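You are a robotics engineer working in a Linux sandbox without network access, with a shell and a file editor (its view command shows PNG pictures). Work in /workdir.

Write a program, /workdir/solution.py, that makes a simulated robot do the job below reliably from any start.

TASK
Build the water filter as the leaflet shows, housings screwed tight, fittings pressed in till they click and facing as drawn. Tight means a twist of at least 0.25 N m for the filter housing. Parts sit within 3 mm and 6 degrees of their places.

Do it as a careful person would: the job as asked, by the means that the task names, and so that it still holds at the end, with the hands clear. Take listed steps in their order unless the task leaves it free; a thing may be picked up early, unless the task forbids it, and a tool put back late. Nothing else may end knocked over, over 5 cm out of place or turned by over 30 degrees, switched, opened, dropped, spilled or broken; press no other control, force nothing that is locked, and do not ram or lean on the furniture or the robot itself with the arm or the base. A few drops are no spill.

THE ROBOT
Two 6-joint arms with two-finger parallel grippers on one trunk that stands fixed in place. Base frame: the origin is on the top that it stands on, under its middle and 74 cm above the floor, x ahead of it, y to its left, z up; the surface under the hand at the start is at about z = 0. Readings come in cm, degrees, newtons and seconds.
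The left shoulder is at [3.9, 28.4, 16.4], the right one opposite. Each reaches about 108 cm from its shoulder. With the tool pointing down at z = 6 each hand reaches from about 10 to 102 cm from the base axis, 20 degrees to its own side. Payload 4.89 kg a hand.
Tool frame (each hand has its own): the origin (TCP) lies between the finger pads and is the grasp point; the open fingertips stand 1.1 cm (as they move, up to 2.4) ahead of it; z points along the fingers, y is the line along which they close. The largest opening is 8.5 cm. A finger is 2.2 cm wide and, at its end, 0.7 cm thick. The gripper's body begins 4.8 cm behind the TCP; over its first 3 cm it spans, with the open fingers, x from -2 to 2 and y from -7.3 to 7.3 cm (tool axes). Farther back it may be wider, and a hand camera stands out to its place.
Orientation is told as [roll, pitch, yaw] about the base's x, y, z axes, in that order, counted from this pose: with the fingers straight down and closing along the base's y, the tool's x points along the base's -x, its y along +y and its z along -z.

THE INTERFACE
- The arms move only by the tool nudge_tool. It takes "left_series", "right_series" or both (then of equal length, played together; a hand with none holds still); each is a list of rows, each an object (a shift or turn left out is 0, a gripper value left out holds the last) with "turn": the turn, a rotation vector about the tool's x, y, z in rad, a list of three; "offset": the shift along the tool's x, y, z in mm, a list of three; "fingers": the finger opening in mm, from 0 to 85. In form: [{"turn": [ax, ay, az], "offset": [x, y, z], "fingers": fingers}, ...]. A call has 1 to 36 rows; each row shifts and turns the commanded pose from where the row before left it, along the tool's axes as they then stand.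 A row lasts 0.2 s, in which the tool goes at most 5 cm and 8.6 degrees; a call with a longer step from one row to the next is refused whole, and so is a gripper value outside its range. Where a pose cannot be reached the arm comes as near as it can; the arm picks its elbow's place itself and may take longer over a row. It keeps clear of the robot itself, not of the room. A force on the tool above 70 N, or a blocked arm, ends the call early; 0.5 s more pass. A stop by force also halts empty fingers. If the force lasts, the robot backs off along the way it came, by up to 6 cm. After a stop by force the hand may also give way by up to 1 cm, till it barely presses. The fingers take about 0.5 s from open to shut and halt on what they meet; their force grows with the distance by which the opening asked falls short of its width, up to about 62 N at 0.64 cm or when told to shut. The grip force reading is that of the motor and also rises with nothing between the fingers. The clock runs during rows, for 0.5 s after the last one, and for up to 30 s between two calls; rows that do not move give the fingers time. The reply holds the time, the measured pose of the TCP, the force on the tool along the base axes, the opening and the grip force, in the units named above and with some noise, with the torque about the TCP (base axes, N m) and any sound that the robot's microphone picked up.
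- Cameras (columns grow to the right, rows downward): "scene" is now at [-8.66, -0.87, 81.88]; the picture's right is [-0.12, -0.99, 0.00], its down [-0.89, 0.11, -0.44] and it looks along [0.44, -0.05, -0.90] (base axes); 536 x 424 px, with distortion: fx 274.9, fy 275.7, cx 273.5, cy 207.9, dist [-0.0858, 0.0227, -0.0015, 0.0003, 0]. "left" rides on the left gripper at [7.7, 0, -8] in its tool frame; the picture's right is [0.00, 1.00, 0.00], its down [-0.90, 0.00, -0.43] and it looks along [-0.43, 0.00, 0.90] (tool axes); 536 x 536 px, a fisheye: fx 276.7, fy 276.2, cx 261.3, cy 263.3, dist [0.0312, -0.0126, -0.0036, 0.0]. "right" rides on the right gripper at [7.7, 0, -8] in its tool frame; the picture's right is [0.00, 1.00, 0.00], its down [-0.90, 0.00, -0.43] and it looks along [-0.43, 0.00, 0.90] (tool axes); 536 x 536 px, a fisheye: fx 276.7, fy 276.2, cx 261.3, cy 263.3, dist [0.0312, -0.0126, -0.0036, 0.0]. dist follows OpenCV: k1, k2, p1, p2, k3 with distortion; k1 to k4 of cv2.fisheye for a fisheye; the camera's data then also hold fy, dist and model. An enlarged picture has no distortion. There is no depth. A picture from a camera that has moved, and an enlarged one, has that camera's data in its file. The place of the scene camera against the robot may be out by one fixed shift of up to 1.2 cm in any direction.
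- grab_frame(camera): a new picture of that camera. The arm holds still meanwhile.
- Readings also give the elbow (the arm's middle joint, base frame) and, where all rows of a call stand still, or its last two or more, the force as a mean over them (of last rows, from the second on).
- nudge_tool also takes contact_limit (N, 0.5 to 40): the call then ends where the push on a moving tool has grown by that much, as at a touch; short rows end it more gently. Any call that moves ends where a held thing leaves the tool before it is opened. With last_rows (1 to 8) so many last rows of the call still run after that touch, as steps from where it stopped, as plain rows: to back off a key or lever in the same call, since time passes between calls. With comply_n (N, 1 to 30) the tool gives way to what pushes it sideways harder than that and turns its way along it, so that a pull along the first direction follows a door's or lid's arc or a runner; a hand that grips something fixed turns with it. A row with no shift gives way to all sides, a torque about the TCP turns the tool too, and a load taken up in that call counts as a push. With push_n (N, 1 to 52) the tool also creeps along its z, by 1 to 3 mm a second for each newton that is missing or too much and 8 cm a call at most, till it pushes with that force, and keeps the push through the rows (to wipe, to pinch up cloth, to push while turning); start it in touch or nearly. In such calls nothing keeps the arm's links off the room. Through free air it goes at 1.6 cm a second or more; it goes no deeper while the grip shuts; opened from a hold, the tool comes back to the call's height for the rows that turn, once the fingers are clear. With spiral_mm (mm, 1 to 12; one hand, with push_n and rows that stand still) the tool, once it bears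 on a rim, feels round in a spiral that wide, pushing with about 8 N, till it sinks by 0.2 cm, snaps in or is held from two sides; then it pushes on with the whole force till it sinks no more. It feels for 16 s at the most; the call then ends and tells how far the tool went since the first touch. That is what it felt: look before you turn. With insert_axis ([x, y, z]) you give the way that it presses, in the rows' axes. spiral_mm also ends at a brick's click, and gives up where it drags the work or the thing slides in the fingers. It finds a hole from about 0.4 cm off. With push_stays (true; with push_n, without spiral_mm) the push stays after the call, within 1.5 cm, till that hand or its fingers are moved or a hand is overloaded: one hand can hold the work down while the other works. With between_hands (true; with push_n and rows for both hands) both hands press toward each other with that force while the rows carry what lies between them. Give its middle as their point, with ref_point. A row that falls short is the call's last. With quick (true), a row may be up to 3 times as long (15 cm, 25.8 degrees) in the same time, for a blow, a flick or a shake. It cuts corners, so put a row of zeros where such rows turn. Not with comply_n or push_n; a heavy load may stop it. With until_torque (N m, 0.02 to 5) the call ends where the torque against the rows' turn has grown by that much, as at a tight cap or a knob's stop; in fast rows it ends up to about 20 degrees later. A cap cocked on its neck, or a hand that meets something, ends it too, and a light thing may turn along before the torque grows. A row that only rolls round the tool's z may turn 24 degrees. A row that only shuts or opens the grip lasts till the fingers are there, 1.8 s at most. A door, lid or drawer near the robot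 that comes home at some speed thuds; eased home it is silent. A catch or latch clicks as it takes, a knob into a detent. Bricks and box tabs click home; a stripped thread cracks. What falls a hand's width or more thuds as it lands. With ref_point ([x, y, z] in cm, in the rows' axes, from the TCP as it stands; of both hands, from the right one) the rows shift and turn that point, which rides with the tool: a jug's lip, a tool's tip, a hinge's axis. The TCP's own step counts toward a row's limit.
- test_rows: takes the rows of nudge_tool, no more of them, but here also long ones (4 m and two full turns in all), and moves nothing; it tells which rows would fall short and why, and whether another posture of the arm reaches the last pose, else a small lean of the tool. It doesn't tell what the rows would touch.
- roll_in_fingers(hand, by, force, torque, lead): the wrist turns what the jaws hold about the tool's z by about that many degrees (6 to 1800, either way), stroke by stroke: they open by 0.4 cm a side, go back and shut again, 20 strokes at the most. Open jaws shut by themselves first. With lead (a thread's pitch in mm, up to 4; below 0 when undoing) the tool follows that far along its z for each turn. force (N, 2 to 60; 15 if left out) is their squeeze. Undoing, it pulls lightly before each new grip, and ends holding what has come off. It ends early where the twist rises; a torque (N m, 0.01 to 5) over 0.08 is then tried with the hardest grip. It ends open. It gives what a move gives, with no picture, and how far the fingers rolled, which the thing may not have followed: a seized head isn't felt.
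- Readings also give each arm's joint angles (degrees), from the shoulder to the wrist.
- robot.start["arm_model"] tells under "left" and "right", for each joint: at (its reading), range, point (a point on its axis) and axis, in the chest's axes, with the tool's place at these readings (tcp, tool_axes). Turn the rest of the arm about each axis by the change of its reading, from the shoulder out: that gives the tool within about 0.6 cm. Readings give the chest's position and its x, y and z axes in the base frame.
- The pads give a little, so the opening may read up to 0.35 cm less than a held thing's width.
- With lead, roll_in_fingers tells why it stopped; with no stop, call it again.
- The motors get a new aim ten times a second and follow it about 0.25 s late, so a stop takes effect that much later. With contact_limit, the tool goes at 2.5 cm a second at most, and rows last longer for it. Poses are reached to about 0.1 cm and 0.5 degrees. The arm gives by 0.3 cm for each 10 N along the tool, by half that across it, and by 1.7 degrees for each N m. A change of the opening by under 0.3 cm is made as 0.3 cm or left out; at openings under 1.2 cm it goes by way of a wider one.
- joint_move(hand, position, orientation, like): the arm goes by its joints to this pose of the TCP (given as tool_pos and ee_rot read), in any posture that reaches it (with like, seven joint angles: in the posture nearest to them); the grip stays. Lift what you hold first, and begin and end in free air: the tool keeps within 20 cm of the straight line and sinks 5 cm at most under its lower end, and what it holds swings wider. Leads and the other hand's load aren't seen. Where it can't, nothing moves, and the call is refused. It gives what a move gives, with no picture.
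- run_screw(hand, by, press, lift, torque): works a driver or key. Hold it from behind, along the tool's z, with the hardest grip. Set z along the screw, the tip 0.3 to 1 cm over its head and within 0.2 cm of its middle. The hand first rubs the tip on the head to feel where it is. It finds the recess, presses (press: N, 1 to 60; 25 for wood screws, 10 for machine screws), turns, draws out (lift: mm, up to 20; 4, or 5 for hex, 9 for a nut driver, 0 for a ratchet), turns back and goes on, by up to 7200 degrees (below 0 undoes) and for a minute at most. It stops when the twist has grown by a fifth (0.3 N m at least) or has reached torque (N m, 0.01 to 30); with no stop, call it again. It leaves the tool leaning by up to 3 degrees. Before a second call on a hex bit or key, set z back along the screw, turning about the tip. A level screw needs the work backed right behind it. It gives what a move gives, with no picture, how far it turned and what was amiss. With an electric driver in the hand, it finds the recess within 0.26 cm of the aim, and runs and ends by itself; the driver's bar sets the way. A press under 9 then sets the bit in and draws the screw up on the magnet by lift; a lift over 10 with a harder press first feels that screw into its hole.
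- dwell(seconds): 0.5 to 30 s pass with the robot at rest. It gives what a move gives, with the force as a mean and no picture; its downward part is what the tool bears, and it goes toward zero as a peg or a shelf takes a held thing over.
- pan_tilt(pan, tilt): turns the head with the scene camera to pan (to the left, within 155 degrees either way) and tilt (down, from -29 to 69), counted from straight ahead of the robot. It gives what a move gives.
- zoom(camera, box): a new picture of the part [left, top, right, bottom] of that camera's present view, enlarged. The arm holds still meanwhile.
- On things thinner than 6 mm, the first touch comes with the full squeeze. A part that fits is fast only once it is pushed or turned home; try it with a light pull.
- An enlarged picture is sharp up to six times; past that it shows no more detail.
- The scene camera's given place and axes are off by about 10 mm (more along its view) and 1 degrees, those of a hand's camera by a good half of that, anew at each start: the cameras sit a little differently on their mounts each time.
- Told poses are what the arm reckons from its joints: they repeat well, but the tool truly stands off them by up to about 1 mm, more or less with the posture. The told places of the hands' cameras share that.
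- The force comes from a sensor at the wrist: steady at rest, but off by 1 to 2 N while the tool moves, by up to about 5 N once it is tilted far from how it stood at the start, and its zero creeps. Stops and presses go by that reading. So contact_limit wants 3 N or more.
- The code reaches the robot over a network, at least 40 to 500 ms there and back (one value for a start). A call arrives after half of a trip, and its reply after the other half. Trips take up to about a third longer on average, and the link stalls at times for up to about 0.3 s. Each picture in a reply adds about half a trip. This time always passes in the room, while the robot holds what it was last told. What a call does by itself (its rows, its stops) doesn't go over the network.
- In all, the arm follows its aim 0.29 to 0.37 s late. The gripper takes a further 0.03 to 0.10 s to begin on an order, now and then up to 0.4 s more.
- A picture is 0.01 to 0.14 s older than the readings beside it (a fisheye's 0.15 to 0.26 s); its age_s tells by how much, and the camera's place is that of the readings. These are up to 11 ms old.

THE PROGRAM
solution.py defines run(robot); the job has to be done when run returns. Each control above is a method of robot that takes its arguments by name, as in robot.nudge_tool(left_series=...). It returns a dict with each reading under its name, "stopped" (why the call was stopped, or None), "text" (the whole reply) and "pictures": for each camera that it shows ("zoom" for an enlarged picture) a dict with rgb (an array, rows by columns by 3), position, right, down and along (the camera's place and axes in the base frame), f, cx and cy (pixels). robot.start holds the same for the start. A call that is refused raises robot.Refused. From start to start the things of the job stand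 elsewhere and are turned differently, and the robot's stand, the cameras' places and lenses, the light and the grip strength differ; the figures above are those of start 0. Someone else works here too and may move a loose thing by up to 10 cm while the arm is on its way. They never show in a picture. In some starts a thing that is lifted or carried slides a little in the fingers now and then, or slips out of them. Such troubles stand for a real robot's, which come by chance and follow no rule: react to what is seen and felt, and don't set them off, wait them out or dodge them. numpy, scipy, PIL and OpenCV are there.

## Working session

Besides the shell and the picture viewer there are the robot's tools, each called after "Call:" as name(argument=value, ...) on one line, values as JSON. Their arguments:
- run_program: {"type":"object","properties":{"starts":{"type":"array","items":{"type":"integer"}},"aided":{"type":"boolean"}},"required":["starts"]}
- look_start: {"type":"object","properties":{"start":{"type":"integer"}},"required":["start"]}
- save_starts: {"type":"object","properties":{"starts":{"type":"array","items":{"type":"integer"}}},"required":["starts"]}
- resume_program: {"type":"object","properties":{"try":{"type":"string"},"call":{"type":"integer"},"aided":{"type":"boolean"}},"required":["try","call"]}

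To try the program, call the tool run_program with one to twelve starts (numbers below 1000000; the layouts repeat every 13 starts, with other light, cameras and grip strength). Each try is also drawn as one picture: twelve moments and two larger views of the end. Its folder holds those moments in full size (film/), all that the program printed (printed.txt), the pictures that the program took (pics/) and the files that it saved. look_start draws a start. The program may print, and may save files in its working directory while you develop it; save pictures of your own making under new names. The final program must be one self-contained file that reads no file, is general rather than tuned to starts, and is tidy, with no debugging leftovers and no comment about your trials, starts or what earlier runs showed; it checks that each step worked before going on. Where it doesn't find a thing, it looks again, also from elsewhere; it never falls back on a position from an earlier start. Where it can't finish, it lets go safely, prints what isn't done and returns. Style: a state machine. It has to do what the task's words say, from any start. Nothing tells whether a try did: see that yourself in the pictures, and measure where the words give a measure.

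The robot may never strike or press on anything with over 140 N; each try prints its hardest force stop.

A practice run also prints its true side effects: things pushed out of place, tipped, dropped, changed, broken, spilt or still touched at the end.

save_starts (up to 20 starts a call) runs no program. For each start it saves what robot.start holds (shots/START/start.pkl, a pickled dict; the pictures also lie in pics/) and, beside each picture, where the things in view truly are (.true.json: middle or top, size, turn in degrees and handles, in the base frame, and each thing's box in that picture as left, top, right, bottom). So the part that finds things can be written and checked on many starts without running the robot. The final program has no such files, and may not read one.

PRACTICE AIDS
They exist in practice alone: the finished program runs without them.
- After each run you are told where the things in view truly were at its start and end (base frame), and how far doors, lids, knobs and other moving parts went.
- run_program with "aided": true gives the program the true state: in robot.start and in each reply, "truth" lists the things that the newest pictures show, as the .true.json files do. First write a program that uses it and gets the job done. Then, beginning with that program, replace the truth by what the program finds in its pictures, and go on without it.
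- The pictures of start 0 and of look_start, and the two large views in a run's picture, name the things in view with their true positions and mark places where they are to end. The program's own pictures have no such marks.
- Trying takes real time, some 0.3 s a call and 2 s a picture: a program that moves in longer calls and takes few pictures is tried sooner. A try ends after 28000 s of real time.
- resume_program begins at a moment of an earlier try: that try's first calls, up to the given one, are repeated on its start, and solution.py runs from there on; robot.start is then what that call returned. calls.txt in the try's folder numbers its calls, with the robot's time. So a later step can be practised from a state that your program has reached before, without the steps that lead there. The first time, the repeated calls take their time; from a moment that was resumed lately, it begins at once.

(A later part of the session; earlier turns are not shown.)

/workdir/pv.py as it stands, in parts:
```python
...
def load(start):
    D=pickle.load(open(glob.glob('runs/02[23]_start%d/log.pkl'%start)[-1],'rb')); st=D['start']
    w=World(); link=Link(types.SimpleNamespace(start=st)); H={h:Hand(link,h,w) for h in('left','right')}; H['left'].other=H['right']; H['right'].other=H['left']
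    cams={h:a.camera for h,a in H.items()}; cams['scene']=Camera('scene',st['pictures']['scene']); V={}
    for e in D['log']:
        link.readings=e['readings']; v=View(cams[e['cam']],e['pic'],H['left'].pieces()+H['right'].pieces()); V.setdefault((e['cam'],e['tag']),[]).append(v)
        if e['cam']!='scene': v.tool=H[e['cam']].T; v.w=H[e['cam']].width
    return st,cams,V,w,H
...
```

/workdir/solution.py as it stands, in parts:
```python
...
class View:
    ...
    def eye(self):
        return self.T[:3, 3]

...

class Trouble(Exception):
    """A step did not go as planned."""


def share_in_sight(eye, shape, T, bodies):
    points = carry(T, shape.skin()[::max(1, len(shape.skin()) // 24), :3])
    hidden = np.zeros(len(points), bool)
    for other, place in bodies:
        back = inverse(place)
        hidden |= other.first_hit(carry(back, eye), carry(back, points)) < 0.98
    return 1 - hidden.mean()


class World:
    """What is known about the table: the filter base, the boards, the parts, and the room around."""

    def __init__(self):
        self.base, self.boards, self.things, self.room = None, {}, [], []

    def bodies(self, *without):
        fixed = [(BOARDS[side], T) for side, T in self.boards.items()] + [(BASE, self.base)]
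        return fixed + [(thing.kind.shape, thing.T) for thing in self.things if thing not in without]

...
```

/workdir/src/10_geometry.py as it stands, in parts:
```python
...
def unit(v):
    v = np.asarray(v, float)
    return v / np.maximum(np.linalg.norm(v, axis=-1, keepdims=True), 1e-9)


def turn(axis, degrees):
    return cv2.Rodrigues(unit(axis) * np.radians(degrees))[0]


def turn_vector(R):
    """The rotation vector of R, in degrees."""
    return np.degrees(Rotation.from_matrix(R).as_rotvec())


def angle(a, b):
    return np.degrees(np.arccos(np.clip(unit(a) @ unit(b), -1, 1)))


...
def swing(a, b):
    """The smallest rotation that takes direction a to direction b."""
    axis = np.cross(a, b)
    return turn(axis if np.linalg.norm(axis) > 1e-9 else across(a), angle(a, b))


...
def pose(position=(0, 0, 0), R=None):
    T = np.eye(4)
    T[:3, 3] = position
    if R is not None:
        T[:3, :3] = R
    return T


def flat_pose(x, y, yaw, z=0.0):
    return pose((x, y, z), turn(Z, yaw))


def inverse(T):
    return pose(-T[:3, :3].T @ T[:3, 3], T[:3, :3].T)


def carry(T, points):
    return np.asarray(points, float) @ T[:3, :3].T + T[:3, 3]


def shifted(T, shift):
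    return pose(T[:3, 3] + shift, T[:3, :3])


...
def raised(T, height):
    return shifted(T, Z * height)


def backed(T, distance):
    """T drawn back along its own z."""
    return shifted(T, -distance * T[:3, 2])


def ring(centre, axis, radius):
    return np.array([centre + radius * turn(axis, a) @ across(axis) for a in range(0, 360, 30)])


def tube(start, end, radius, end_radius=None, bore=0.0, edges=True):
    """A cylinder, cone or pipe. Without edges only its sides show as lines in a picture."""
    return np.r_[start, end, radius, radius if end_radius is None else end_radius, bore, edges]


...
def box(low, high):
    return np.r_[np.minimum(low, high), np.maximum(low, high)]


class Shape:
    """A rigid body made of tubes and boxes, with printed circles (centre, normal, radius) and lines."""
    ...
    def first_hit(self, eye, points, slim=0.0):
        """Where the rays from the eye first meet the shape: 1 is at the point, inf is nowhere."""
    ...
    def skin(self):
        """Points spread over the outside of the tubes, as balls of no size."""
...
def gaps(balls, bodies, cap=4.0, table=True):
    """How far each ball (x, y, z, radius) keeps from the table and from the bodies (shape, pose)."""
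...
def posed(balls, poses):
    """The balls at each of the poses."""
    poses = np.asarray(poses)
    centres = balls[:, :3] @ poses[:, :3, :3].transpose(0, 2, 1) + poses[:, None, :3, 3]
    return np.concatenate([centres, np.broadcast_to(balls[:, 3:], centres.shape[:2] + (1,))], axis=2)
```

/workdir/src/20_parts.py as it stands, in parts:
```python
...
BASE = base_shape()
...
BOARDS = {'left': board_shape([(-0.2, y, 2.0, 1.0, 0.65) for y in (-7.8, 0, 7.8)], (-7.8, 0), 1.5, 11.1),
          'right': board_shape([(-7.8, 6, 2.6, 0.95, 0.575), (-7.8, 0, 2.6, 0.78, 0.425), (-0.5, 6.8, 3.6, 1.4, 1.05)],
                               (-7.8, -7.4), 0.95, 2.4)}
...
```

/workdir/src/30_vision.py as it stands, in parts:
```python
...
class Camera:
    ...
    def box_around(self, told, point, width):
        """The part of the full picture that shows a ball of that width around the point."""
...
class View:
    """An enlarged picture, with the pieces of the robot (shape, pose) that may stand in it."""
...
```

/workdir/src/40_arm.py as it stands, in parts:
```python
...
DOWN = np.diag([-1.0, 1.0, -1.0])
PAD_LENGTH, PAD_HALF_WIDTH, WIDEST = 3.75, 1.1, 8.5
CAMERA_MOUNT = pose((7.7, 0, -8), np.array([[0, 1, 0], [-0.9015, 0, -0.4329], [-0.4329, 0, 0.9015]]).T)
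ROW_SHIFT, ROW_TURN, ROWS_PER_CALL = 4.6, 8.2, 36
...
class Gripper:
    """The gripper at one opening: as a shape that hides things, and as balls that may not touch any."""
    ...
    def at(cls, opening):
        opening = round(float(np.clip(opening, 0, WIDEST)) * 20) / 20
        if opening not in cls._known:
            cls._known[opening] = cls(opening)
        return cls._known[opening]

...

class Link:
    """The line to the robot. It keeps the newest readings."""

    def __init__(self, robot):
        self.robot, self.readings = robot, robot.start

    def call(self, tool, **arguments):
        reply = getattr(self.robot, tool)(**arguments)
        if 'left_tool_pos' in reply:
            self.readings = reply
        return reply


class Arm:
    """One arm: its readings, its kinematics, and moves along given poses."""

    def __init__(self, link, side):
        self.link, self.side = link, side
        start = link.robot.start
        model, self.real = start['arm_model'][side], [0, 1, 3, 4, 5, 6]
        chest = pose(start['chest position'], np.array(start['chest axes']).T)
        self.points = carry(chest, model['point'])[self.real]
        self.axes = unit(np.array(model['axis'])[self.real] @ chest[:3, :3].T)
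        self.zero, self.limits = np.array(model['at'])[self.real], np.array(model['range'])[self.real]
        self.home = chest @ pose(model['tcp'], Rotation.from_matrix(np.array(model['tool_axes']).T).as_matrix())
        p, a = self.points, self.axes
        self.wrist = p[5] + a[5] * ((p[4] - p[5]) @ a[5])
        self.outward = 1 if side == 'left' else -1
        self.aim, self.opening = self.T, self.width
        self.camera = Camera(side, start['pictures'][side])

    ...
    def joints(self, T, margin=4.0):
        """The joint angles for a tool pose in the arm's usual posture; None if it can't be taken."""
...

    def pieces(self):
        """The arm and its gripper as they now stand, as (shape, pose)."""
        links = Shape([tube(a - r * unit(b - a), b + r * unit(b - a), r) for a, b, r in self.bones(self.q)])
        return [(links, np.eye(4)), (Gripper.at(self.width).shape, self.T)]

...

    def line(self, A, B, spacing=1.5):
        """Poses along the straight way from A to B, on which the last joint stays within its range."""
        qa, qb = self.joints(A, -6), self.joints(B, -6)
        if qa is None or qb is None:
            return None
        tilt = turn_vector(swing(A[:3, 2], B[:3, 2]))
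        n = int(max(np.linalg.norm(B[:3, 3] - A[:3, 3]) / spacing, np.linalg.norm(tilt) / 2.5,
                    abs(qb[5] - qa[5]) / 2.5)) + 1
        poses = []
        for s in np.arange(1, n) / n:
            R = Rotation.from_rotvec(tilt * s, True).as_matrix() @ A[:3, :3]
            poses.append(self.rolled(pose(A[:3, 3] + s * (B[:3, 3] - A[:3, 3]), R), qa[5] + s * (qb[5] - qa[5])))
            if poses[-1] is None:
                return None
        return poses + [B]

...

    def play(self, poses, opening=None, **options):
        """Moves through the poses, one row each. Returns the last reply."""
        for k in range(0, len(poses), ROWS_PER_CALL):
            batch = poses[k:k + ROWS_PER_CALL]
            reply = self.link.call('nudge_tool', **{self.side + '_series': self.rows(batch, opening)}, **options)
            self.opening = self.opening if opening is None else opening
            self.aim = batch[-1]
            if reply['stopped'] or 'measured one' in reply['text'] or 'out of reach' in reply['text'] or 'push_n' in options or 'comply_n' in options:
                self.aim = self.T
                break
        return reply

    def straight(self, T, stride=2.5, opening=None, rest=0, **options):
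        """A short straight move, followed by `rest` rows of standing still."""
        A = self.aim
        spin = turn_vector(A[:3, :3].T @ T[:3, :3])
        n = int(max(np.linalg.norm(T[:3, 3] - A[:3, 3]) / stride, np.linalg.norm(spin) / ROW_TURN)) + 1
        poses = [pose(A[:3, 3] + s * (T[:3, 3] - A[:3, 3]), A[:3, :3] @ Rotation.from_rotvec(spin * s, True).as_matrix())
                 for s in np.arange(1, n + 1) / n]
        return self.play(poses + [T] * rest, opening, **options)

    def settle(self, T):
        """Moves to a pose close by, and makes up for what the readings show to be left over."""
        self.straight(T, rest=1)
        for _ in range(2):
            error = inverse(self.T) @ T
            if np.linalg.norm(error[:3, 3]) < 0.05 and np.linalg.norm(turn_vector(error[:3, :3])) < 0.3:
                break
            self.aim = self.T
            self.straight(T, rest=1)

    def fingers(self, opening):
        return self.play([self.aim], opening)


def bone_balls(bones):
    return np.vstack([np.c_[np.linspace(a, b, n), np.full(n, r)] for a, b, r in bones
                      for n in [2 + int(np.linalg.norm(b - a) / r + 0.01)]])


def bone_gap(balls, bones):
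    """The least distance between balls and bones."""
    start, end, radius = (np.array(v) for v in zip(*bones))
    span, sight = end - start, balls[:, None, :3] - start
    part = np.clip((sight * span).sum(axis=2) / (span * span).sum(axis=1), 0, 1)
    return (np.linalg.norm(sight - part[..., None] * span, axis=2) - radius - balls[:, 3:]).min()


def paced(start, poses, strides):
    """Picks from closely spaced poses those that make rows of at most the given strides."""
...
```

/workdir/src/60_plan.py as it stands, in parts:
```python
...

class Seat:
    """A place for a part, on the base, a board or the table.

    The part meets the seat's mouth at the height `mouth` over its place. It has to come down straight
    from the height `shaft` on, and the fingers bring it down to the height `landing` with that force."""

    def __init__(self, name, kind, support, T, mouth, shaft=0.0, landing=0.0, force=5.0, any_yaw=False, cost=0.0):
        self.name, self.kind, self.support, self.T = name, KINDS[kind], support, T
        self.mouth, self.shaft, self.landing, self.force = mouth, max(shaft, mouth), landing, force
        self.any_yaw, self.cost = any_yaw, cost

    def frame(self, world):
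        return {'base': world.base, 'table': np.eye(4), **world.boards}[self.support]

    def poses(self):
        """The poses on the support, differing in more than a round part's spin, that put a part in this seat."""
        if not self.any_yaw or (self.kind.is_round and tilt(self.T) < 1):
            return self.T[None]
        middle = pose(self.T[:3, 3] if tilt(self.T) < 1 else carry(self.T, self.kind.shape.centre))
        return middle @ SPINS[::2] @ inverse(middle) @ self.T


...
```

```bash
cd /workdir && python3 - <<'EOF'
p='src/40_arm.py'; s=open(p).read()
a=s.index("class Link:"); b=s.index("class Arm:")
s=s[:a]+'''class Trouble(Exception):
    """A step did not go as planned."""


class Link:
    """The line to the robot. It keeps the newest readings and counts the clicks that were heard."""

    def __init__(self, robot):
        self.robot, self.readings, self.clicks = robot, robot.start, 0

    def call(self, tool, **arguments):
        try:
            reply = getattr(self.robot, tool)(**arguments)
        except self.robot.Refused as refusal:
            raise Trouble(f'{tool} was refused: {refusal}') from refusal
        if 'left_tool_pos' in reply:
            self.readings = reply
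        self.clicks += any(sound in str(reply.get('heard')) for sound in ('snap', 'click'))
        return reply


'''+s[b:]
s=s.replace("self.aim, self.opening = self.T, self.width","self.aim = self.T")
s=s.replace('''        self.outward = 1''','''        self.roll_sense = np.sign(a[5] @ self.home[:3, 2])
        self.outward = 1''')
a=s.index("    def pieces(self):"); b=s.index("    def line(self")
s=s[:a]+'''    def links(self, q):
        return Shape([tube(a - r * unit(b - a), b + r * unit(b - a), r) for a, b, r in self.bones(q)]), np.eye(4)

    def pieces(self):
        """The arm and its gripper as they now stand, as (shape, pose)."""
        return [self.links(self.q), (Gripper.at(self.width).shape, self.T)]

    def rolled(self, T, last_joint):
        """T turned about the tool's z so that the last joint stands at that angle."""
        q = self.joints(T, -6)
        return None if q is None else T @ flat_pose(0, 0, (last_joint - q[5]) * self.roll_sense)

'''+s[b:]
s=s.replace('''        tilt = turn_vector(swing(A[:3, 2], B[:3, 2]))
        n = int(max(np.linalg.norm(B[:3, 3] - A[:3, 3]) / spacing, np.linalg.norm(tilt) / 2.5,''','''        lean = turn_vector(swing(A[:3, 2], B[:3, 2]))
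        n = int(max(np.linalg.norm(B[:3, 3] - A[:3, 3]) / spacing, np.linalg.norm(lean) / 2.5,''').replace("Rotation.from_rotvec(tilt * s, True)","Rotation.from_rotvec(lean * s, True)")
a=s.index("    def play(self"); b=s.index("def bone_balls")
s=s[:a]+'''    def play(self, poses, opening=None, **options):
        """Moves through the poses, one row each. Returns why it ended early, or None."""
        for k in range(0, len(poses), ROWS_PER_CALL):
            batch = poses[k:k + ROWS_PER_CALL]
            reply = self.link.call('nudge_tool', **{self.side + '_series': self.rows(batch, opening)}, **options)
            stopped = reply['stopped'] or ('out of reach' if 'out of reach' in reply['text'] else None)
            self.aim = self.T if stopped or 'push_n' in options else batch[-1]
            if stopped:
                return stopped
        return None

    def straight(self, T, stride=2.5, rest=0, **options):
        """A short straight move, followed by `rest` rows of standing still."""
        A = self.aim
        spin = turn_vector(A[:3, :3].T @ T[:3, :3])
        n = int(max(np.linalg.norm(T[:3, 3] - A[:3, 3]) / stride, np.linalg.norm(spin) / ROW_TURN)) + 1
        poses = [pose(A[:3, 3] + s * (T[:3, 3] - A[:3, 3]), A[:3, :3] @ Rotation.from_rotvec(spin * s, True).as_matrix())
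                 for s in np.arange(1, n + 1) / n]
        return self.play(poses + [T] * rest, **options)

    def feel(self, T, force, stride=0.5):
        """Moves straight towards T until the tool meets that force. Returns how far from T it ended."""
        self.straight(T, stride, contact_limit=force)
        return np.linalg.norm(self.T[:3, 3] - T[:3, 3])

    def settle(self, T):
        """Moves to a pose close by in free air, and makes up for what the readings show to be left over."""
        for _ in range(3):
            self.aim = self.T
            error = inverse(self.aim) @ T
            if np.linalg.norm(error[:3, 3]) < 0.03 and np.linalg.norm(turn_vector(error[:3, :3])) < 0.2:
                break
            if self.straight(T, rest=1):
                raise Trouble('the hand met something while taking aim')

    def spin(self, degrees, step, **options):
        """Rolls the tool about its own axis. Returns why it ended early, or None."""
        angles = np.linspace(0, degrees, 2 + int(abs(degrees) / step))[1:]
        for k in range(0, len(angles), ROWS_PER_CALL):
            start = self.aim @ flat_pose(0, 0, -angles[k - 1] if k else 0)
            stopped = self.play([start @ flat_pose(0, 0, a) for a in angles[k:k + ROWS_PER_CALL]], **options)
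            if stopped:
                return stopped
        return None

    def fingers(self, opening):
        self.play([self.aim], opening)


'''+s[b:]
open(p,'w').write(s)
EOF
cat > src/50_motion.py <<'EOF'
# ------------------------------------------------------------------------ moving among things

MAST = Shape([tube((0, 0, 0), (0, 0, 5), 5.0), tube((-3.5, 0, 10), (-11, 0, 80), 3.0)], [box((-8, -2.5, 4), (3, 2.5, 13))])
UNSEEN = Shape(boxes=[box((20, -60, 0), (60, 60, 19))])
GRIPPER_COVER = Shape([tube((2, 0, -24), (2, 0, 4), 10)])
WAY_MARGIN, LINK_MARGIN = 1.8, 2.0
CLEAR_SIGHT = turn(Y, -12) @ Z


def share_in_sight(eye, shape, T, bodies):
    points = carry(T, shape.skin()[::max(1, len(shape.skin()) // 24), :3])
    hidden = np.zeros(len(points), bool)
    for other, place in bodies:
        back = inverse(place)
        hidden |= other.first_hit(carry(back, eye), carry(back, points)) < 0.98
    return 1 - hidden.mean()


class World:
    """What is known about the table: the filter base, the boards, the parts, and the room around."""

    def __init__(self):
        self.base, self.leaflet, self.boards, self.things, self.room = None, None, {}, [], []

    def bodies(self, *without):
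        fixed = [(BOARDS[side], T) for side, T in self.boards.items()] + [(BASE, self.base)]
        return fixed + [thing.body for thing in self.things if thing not in without]

    def loose(self, kind=None):
        return [thing for thing in self.things if not thing.seat and kind in (None, thing.kind)]

    def missing(self):
        """How many parts of each kind have no known place."""
        counts = {kind: kind.count - sum(thing.kind is kind for thing in self.things) for kind in KINDS.values()}
        return {kind: count for kind, count in counts.items() if count}

    def move_base(self, T):
        """Takes a new pose for the base, and with it for the parts that sit in it."""
        for thing in self.things:
            if thing.seat:
                thing.T = T @ inverse(self.base) @ thing.T
        self.base = T

    def set_room(self, *covers):
        """Shuts off the leaflet's stand, what lies well beyond the leaflet and the boards, and the covers."""
        left, right = max(self.boards['left'][1, 3] + 27, 56), self.boards['right'][1, 3] - 45
        walls = [box((-50, left, 0), (100, 120, 150)), box((-50, -120, 0), (100, right, 150)),
                 box((self.leaflet[0, 3] + 18, -120, 0), (120, 120, 150))]
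        self.room = [(Shape(boxes=[box((-1, -22.5, -2), (16, 22.5, 31))]), self.leaflet)]
        self.room += [(shape, np.eye(4)) for shape in (Shape(boxes=walls), *covers)]


class Hand(Arm):
    """An arm that finds its own way among the things, with or without a load.

    Only one hand works at a time; the other one waits in its parking place."""

    def __init__(self, link, side, world):
        super().__init__(link, side)
        self.world, self.other = world, None
        self.held, self.grip, self.held_width = None, None, 0.0
        self.parking = pose((48, 36 * self.outward, 46), DOWN)
        self.parked = [self.links(self.joints(self.parking)), (GRIPPER_COVER, self.parking)]

    def link_gaps(self, poses, margin=2):
        """How far the arm keeps from the room and the robot at each pose; None if one can't be taken."""
        hull, links, own = Gripper.at(WIDEST).hull, [], []
        for T, gripper in zip(poses, posed(hull, poses)):
            q = self.joints(T, margin)
            if q is None:
                return None
            bones = self.bones(q)
            links.append(np.vstack([bone_balls(bones[2:]), gripper]))
            own.append(min(bone_gap(gripper, bones[:3] + bones[4:5]), bone_gap(bone_balls(bones[5:]), bones[:3])))
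        links = np.array(links)
        links_only = gaps(links[:, :-len(hull)], self.world.bodies(self.held)).min(axis=1)
        room = gaps(links, self.world.room + [(MAST, np.eye(4))] + self.other.parked, table=False).min(axis=1)
        return np.minimum(np.minimum(own, links_only), room)

    def can_take(self, poses):
        found = self.link_gaps(poses, 5)
        return found is not None and found.min() >= LINK_MARGIN

    def tool_gaps(self, poses):
        """How far the gripper and its load keep from the things at each pose."""
        balls = Gripper.at(self.width).balls
        if self.held:
            balls = np.vstack([balls, posed(self.held.kind.shape.skin(), [self.grip])[0]])
        return gaps(posed(balls, poses), self.world.bodies(self.held) + self.world.room).min(axis=1)

    @staticmethod
    def corners(A, B):
        """Lists of corners for a way from A to B, the low and direct ones first."""
        low, high = sorted((A[2, 3], B[2, 3]))
        yield []
        for height in np.r_[np.arange(low + 3, high, 4), high + np.array([0, 2.5, 5, 8, 12, 16, 21, 27])]:
            if height < 52:
                yield [raised(T, height - T[2, 3]) for T in (A, B) if T[2, 3] < height]
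        for height, x in itertools.product((24, 34, 42), (32, 40, 48)):
            start, end = (raised(T, max(height, high) - T[2, 3]) for T in (A, B))
            yield [start, shifted(start, X * (x - A[0, 3])), shifted(end, X * (x - B[0, 3])), end]

    def routes(self, A, B):
        """Clear ways from A to B, each as the poses of its rows. The later ones begin or end with a sidestep."""
        ends, link_ends = self.tool_gaps([A, B]), self.link_gaps([A, B], -6)
        if link_ends is None:
            return
        link_need = min(LINK_MARGIN, link_ends.min() - 0.3)

        def rows(stops):
            found = []
            for start, end in zip(stops, stops[1:]):
                poses = self.line(start, end)
                if poses is None:
                    return None
                places, free = np.array(poses)[:, :3, 3], self.tool_gaps(poses)
                need = np.minimum(*(gap - 0.15 + 0.15 * np.linalg.norm(places - T[:3, 3], axis=1) for gap, T in zip(ends, (A, B))))
                links = self.link_gaps(poses) if (free >= np.minimum(need, WAY_MARGIN)).all() else None
                if links is None or links.min() < link_need:
                    return None
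                found += paced(start, poses, np.clip(1.2 * np.minimum(free, links + 0.5), 1.5, ROW_SHIFT))
            return found

        def sidesteps(T):
            return [backed(T, 5), backed(T, 11)] + [shifted(T, step) for step in ring(2 * Z, Z, 6)[::2]]

        for head, tail in itertools.chain([([A], [B])], (([A, T], [B]) for T in sidesteps(A)), (([A], [T, B]) for T in sidesteps(B))):
            if rows(head) is not None and rows(tail) is not None:
                yield from filter(None, (rows(head + via + tail) for via in self.corners(head[-1], tail[0])))

    def travel(self, T, patience=4):
        """Goes to T by a clear way. Returns False, without moving, if there is none."""
        self.aim = self.T
        for rows in itertools.islice(self.routes(self.aim, T), patience):
            probe = [rows[k] for k in np.unique(np.linspace(0, len(rows) - 1, ROWS_PER_CALL).round().astype(int))]
            if 'fall short' not in self.link.call('test_rows', **{self.side + '_series': self.rows(probe)})['text']:
                stopped = self.play(rows + [T] * 2)
                if stopped:
                    raise Trouble(f'the move ended early: {stopped}')
                return True
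        return False

    def go(self, T):
        if not self.travel(T, 12):
            raise Trouble('there is no clear way')

    def park(self):
        if np.linalg.norm(self.T[:3, 3] - self.parking[:3, 3]) > 1:
            self.go(self.parking)

    def has_load(self):
        return self.held is not None and self.width > self.held_width - 0.3

    def let_go(self, spare, distance):
        """Opens the fingers by `spare` and draws the hand back along its own axis."""
        self.fingers(max(self.width, self.held_width if self.held else 0) + spare)
        self.held = None
        self.straight(backed(self.aim, distance), 1.0, rest=1)

    def picture(self, point, width):
        """An enlarged picture of what lies round the point."""
        part = self.camera.box_around(self.T @ CAMERA_MOUNT, point, width)
        reply = self.link.call('zoom', camera=self.side, box=part)
        if self.held:
            self.held.T = self.T @ self.grip
        return View(self.camera, reply['pictures']['zoom'], self.pieces() + self.other.pieces())

    def look(self, point, distance, width, count, earlier=(), subject=None, rolling=0.0):
        """Adds pictures of the point to the earlier views, each from another side, until there are `count`.

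        With a subject (shape, pose, bodies around it), it prefers places from which little of that is
        hidden; with `rolling`, places in which the camera is rolled differently."""
        views = list(earlier)
        for _ in range(count - len(views)):
            offers, now = [], self.q
            for lean, azimuth in [(0, 0)] + [(18, a) for a in range(0, 360, 60)] + [(34, a) for a in range(0, 360, 30)]:
                sight = turn(Z, azimuth) @ turn(Y, lean) @ -Z
                worth = min([angle(sight, point - view.eye) for view in views] + [45]) if views else -0.5 * lean
                worth += 70 * share_in_sight(point - distance * sight, *subject) if subject else 0
                for roll, more in itertools.product(range(0, 360, 45), (0, 8)):
                    R = turn(Z, roll) @ DOWN
                    R = swing(R @ CLEAR_SIGHT, sight) @ R
                    T = pose(point - (distance + more) * sight - R @ CAMERA_MOUNT[:3, 3], R)
                    q = self.joints(T, 10)
                    if q is not None:
                        novelty = min([angle(R[:, 1], view.T[:3, 0]) for view in views] + [120])
                        effort = 0.07 * np.abs(q - now).max() + 0.1 * angle(R[:, 2], -Z) + 2 * more
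                        offers.append((effort - worth - rolling * novelty, len(offers), T))
            clear = (T for _, _, T in sorted(offers) if self.tool_gaps([T])[0] > 3 and self.can_take([T]))
            if not any(self.travel(T) for T in itertools.islice(clear, 6)):
                raise Trouble('there is no place to look from')
            views.append(self.picture(point, width))
        return views


EOF
python3 - <<'EOF'
p='/workdir/src/60_plan.py'; s=open(p).read(); print(s[:s.index('class Seat')])
EOF
```

```text
# ------------------------------------------------------------------- choosing grasps and places

STEEPEST, APPROACH, LIFT, LET_GO = 72, 3.0, 3.2, 0.7
MOVE_COST, GUESS = 1.0, 0.2
ANY_LEAN, BITES = (0, 15, 30, 38, 45, 52, 60, 75, 90), (0.15, 0.4, 0.8, 1.2)


def pinch(point, closing, width, line, leans=ANY_LEAN, bites=BITES, cost=0.0):
    """Where the pads may bear on a part: along the line through the point. The tool leans from the
    part's axis by one of the leans, and its fingertips pass the point by one of the bites."""
    return np.array(point, float), closing, width, line, leans, bites, cost


PINCHES = {
    GASKET: [pinch((0, 2.32, 0.35), Y, 0.72, 0.15 * Z, [0], [0.24])],
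    CARTRIDGE: [pinch((0, 0, z), Y, 3.3, 1.3 * Z, cost=cost) for z, cost in ((7.2, 0), (5.5, 0.1))],
    PLUG: [pinch((0, 0, 1.75), Y, 1.58, 0.55 * Z, bites=(0.0, 0.2, 0.45)),
           pinch((0, 0, 0.95), Y, 2.98, 0.15 * Z, (0, 30, 45, 60, 75, 90, 105, 120, 135), (0.25, 0.5), 0.3)],
    HOUSING: [pinch((0, 0, z), Y, 5.3, 1.3 * Z, leans, cost=cost) for z, leans, cost in
              ((8.2, ANY_LEAN, 0), (6.0, ANY_LEAN, 0.1), (1.5, (120, 135, 150), 0.3))],
    GAUGE: [pinch(DIAL, X, 1.7, 1.2 * Z, (0, 15, 30), (0.4, 0.9)), pinch(DIAL, Y, 3.78, 0.8 * X, cost=0.2),
            *(pinch(DIAL, turn(X, slant) @ Y, 3.78, 0.8 * X, (45, 60, 75, 90), (0.15, 0.6), 0.4) for slant in (-50, -25, 25, 50)),
            pinch((0, 0, 3.05), Z, 6.09, 0.3 * Y, (0, 15, 30, 45, 135, 150, 165, 180), (0.3, 0.55), 0.5),
            pinch((0, 0, 1.15), Y, 1.32, 0.6 * Z, (60, 75, 90, 105, 120), (0.3, 0.55), 0.6)],
    ELBOW: [pinch((0, 0, 2.9), Y, 2.0, 1.0 * Z, ANY_LEAN + (105, 120)),
            pinch((1.04, 0, 3.03), X, 4.08, 0.55 * Z, ANY_LEAN + (105, 120), (0.25, 0.5), 0.2),
            pinch((0, 0, 1.5), X, 2.0, 0.3 * Z, (60, 75, 90, 105, 120), (0.3, 0.6), 0.4),
            pinch((2.2, 0, 3.03), Z, 1.58, 0.6 * X, (45, 60, 75, 90), (0.3, 0.6), 0.4),
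            pinch((0, 0, 2.1), Z, 4.2, 0.4 * Y, (45, 60, 75, 90, 105, 120, 135), (0.3, 0.6), 0.4)],
    KNOB: [pinch((0, 0, 1.2), Y, 2.44, 0.65 * Z, ANY_LEAN + (120, 135), (0.15, 0.4, 0.65))],
    COLLAR: [pinch((0, 0, 0.55), Y, 3.3, 0.4 * Z, (0, 10, 20, 45), (0.15, 0.35))],
    SPOUT: [pinch((0.55, 0, 13.6), Y, 1.0, 1.2 * Z, (0, 15), [1.2]), pinch((0, 0, 9), X, 1.0, 1.3 * Z, (45, 60), cost=0.5)]}


class Grasp:
    """The tool's pose in a part's frame, the width between the pads there, and how poor the hold is."""

    _known = {}

    def __init__(self, G, width, cost):
        self.G, self.width, self.cost = G, width, cost
        self.lean = 180 - tilt(G)

    @classmethod
    def all_of(cls, kind):
        if kind.shape not in cls._known:
            cls._known[kind.shape] = [grasp for each in PINCHES[kind.shape] for grasp in cls.of_pinch(kind, *each)]
        return cls._known[kind.shape]

    def askew(self):
        """Poorer grasps close to this one. A loose part turns to fit the pads as they shut."""
        tips = np.array([0, 0, fingertip(self.width) - 0.3])
        return [Grasp(self.G @ backed(pivoted(np.eye(4), turn(X, a) @ turn(Z, b), tips), back), self.width + 0.1, self.cost + 1)
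                for a, b, back in itertools.product((-12, 0, 12), (-12, 0, 12), (0, 0.25)) if a or b or back]

    @classmethod
    def of_pinch(cls, kind, point, closing, width, line, leans, bites, cost):
        body = np.vstack([kind.shape.skin()[:, :3], kind.shape.creases()[:, :3]])
        contact, length = point + np.linspace(-1, 1, 21)[:, None] * line, 2 * np.linalg.norm(line)
        leans = sorted({sign * lean for lean in leans for sign in ([1] if kind.is_round else [1, -1])})
        for lean, bite, side, y in itertools.product(leans, bites, (0, -0.55, 0.55), (closing, -closing)):
            z = turn(closing, lean) @ unit(np.cross(closing, np.cross(closing, Z)) if closing[2] < 1 else -X)
            G = pose(point + side * np.cross(y, z) + (bite - fingertip(width)) * z, np.array([np.cross(y, z), y, z]).T)
            local = carry(inverse(G), contact)
            held = length * np.mean((np.abs(local[:, 0]) < 0.95) & (local[:, 2] < fingertip(width) - 0.05))
            if ((lean or not side) and held >= min(0.65, 0.75 * length)
                    and Gripper.at(width + 0.4).shape.distance(carry(inverse(G), body)).min() > 0.13):
                yield cls(G, width, cost + 0.5 * max(0, 1 - held / min(length, 2.0)) + 0.2 * abs(side))
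```

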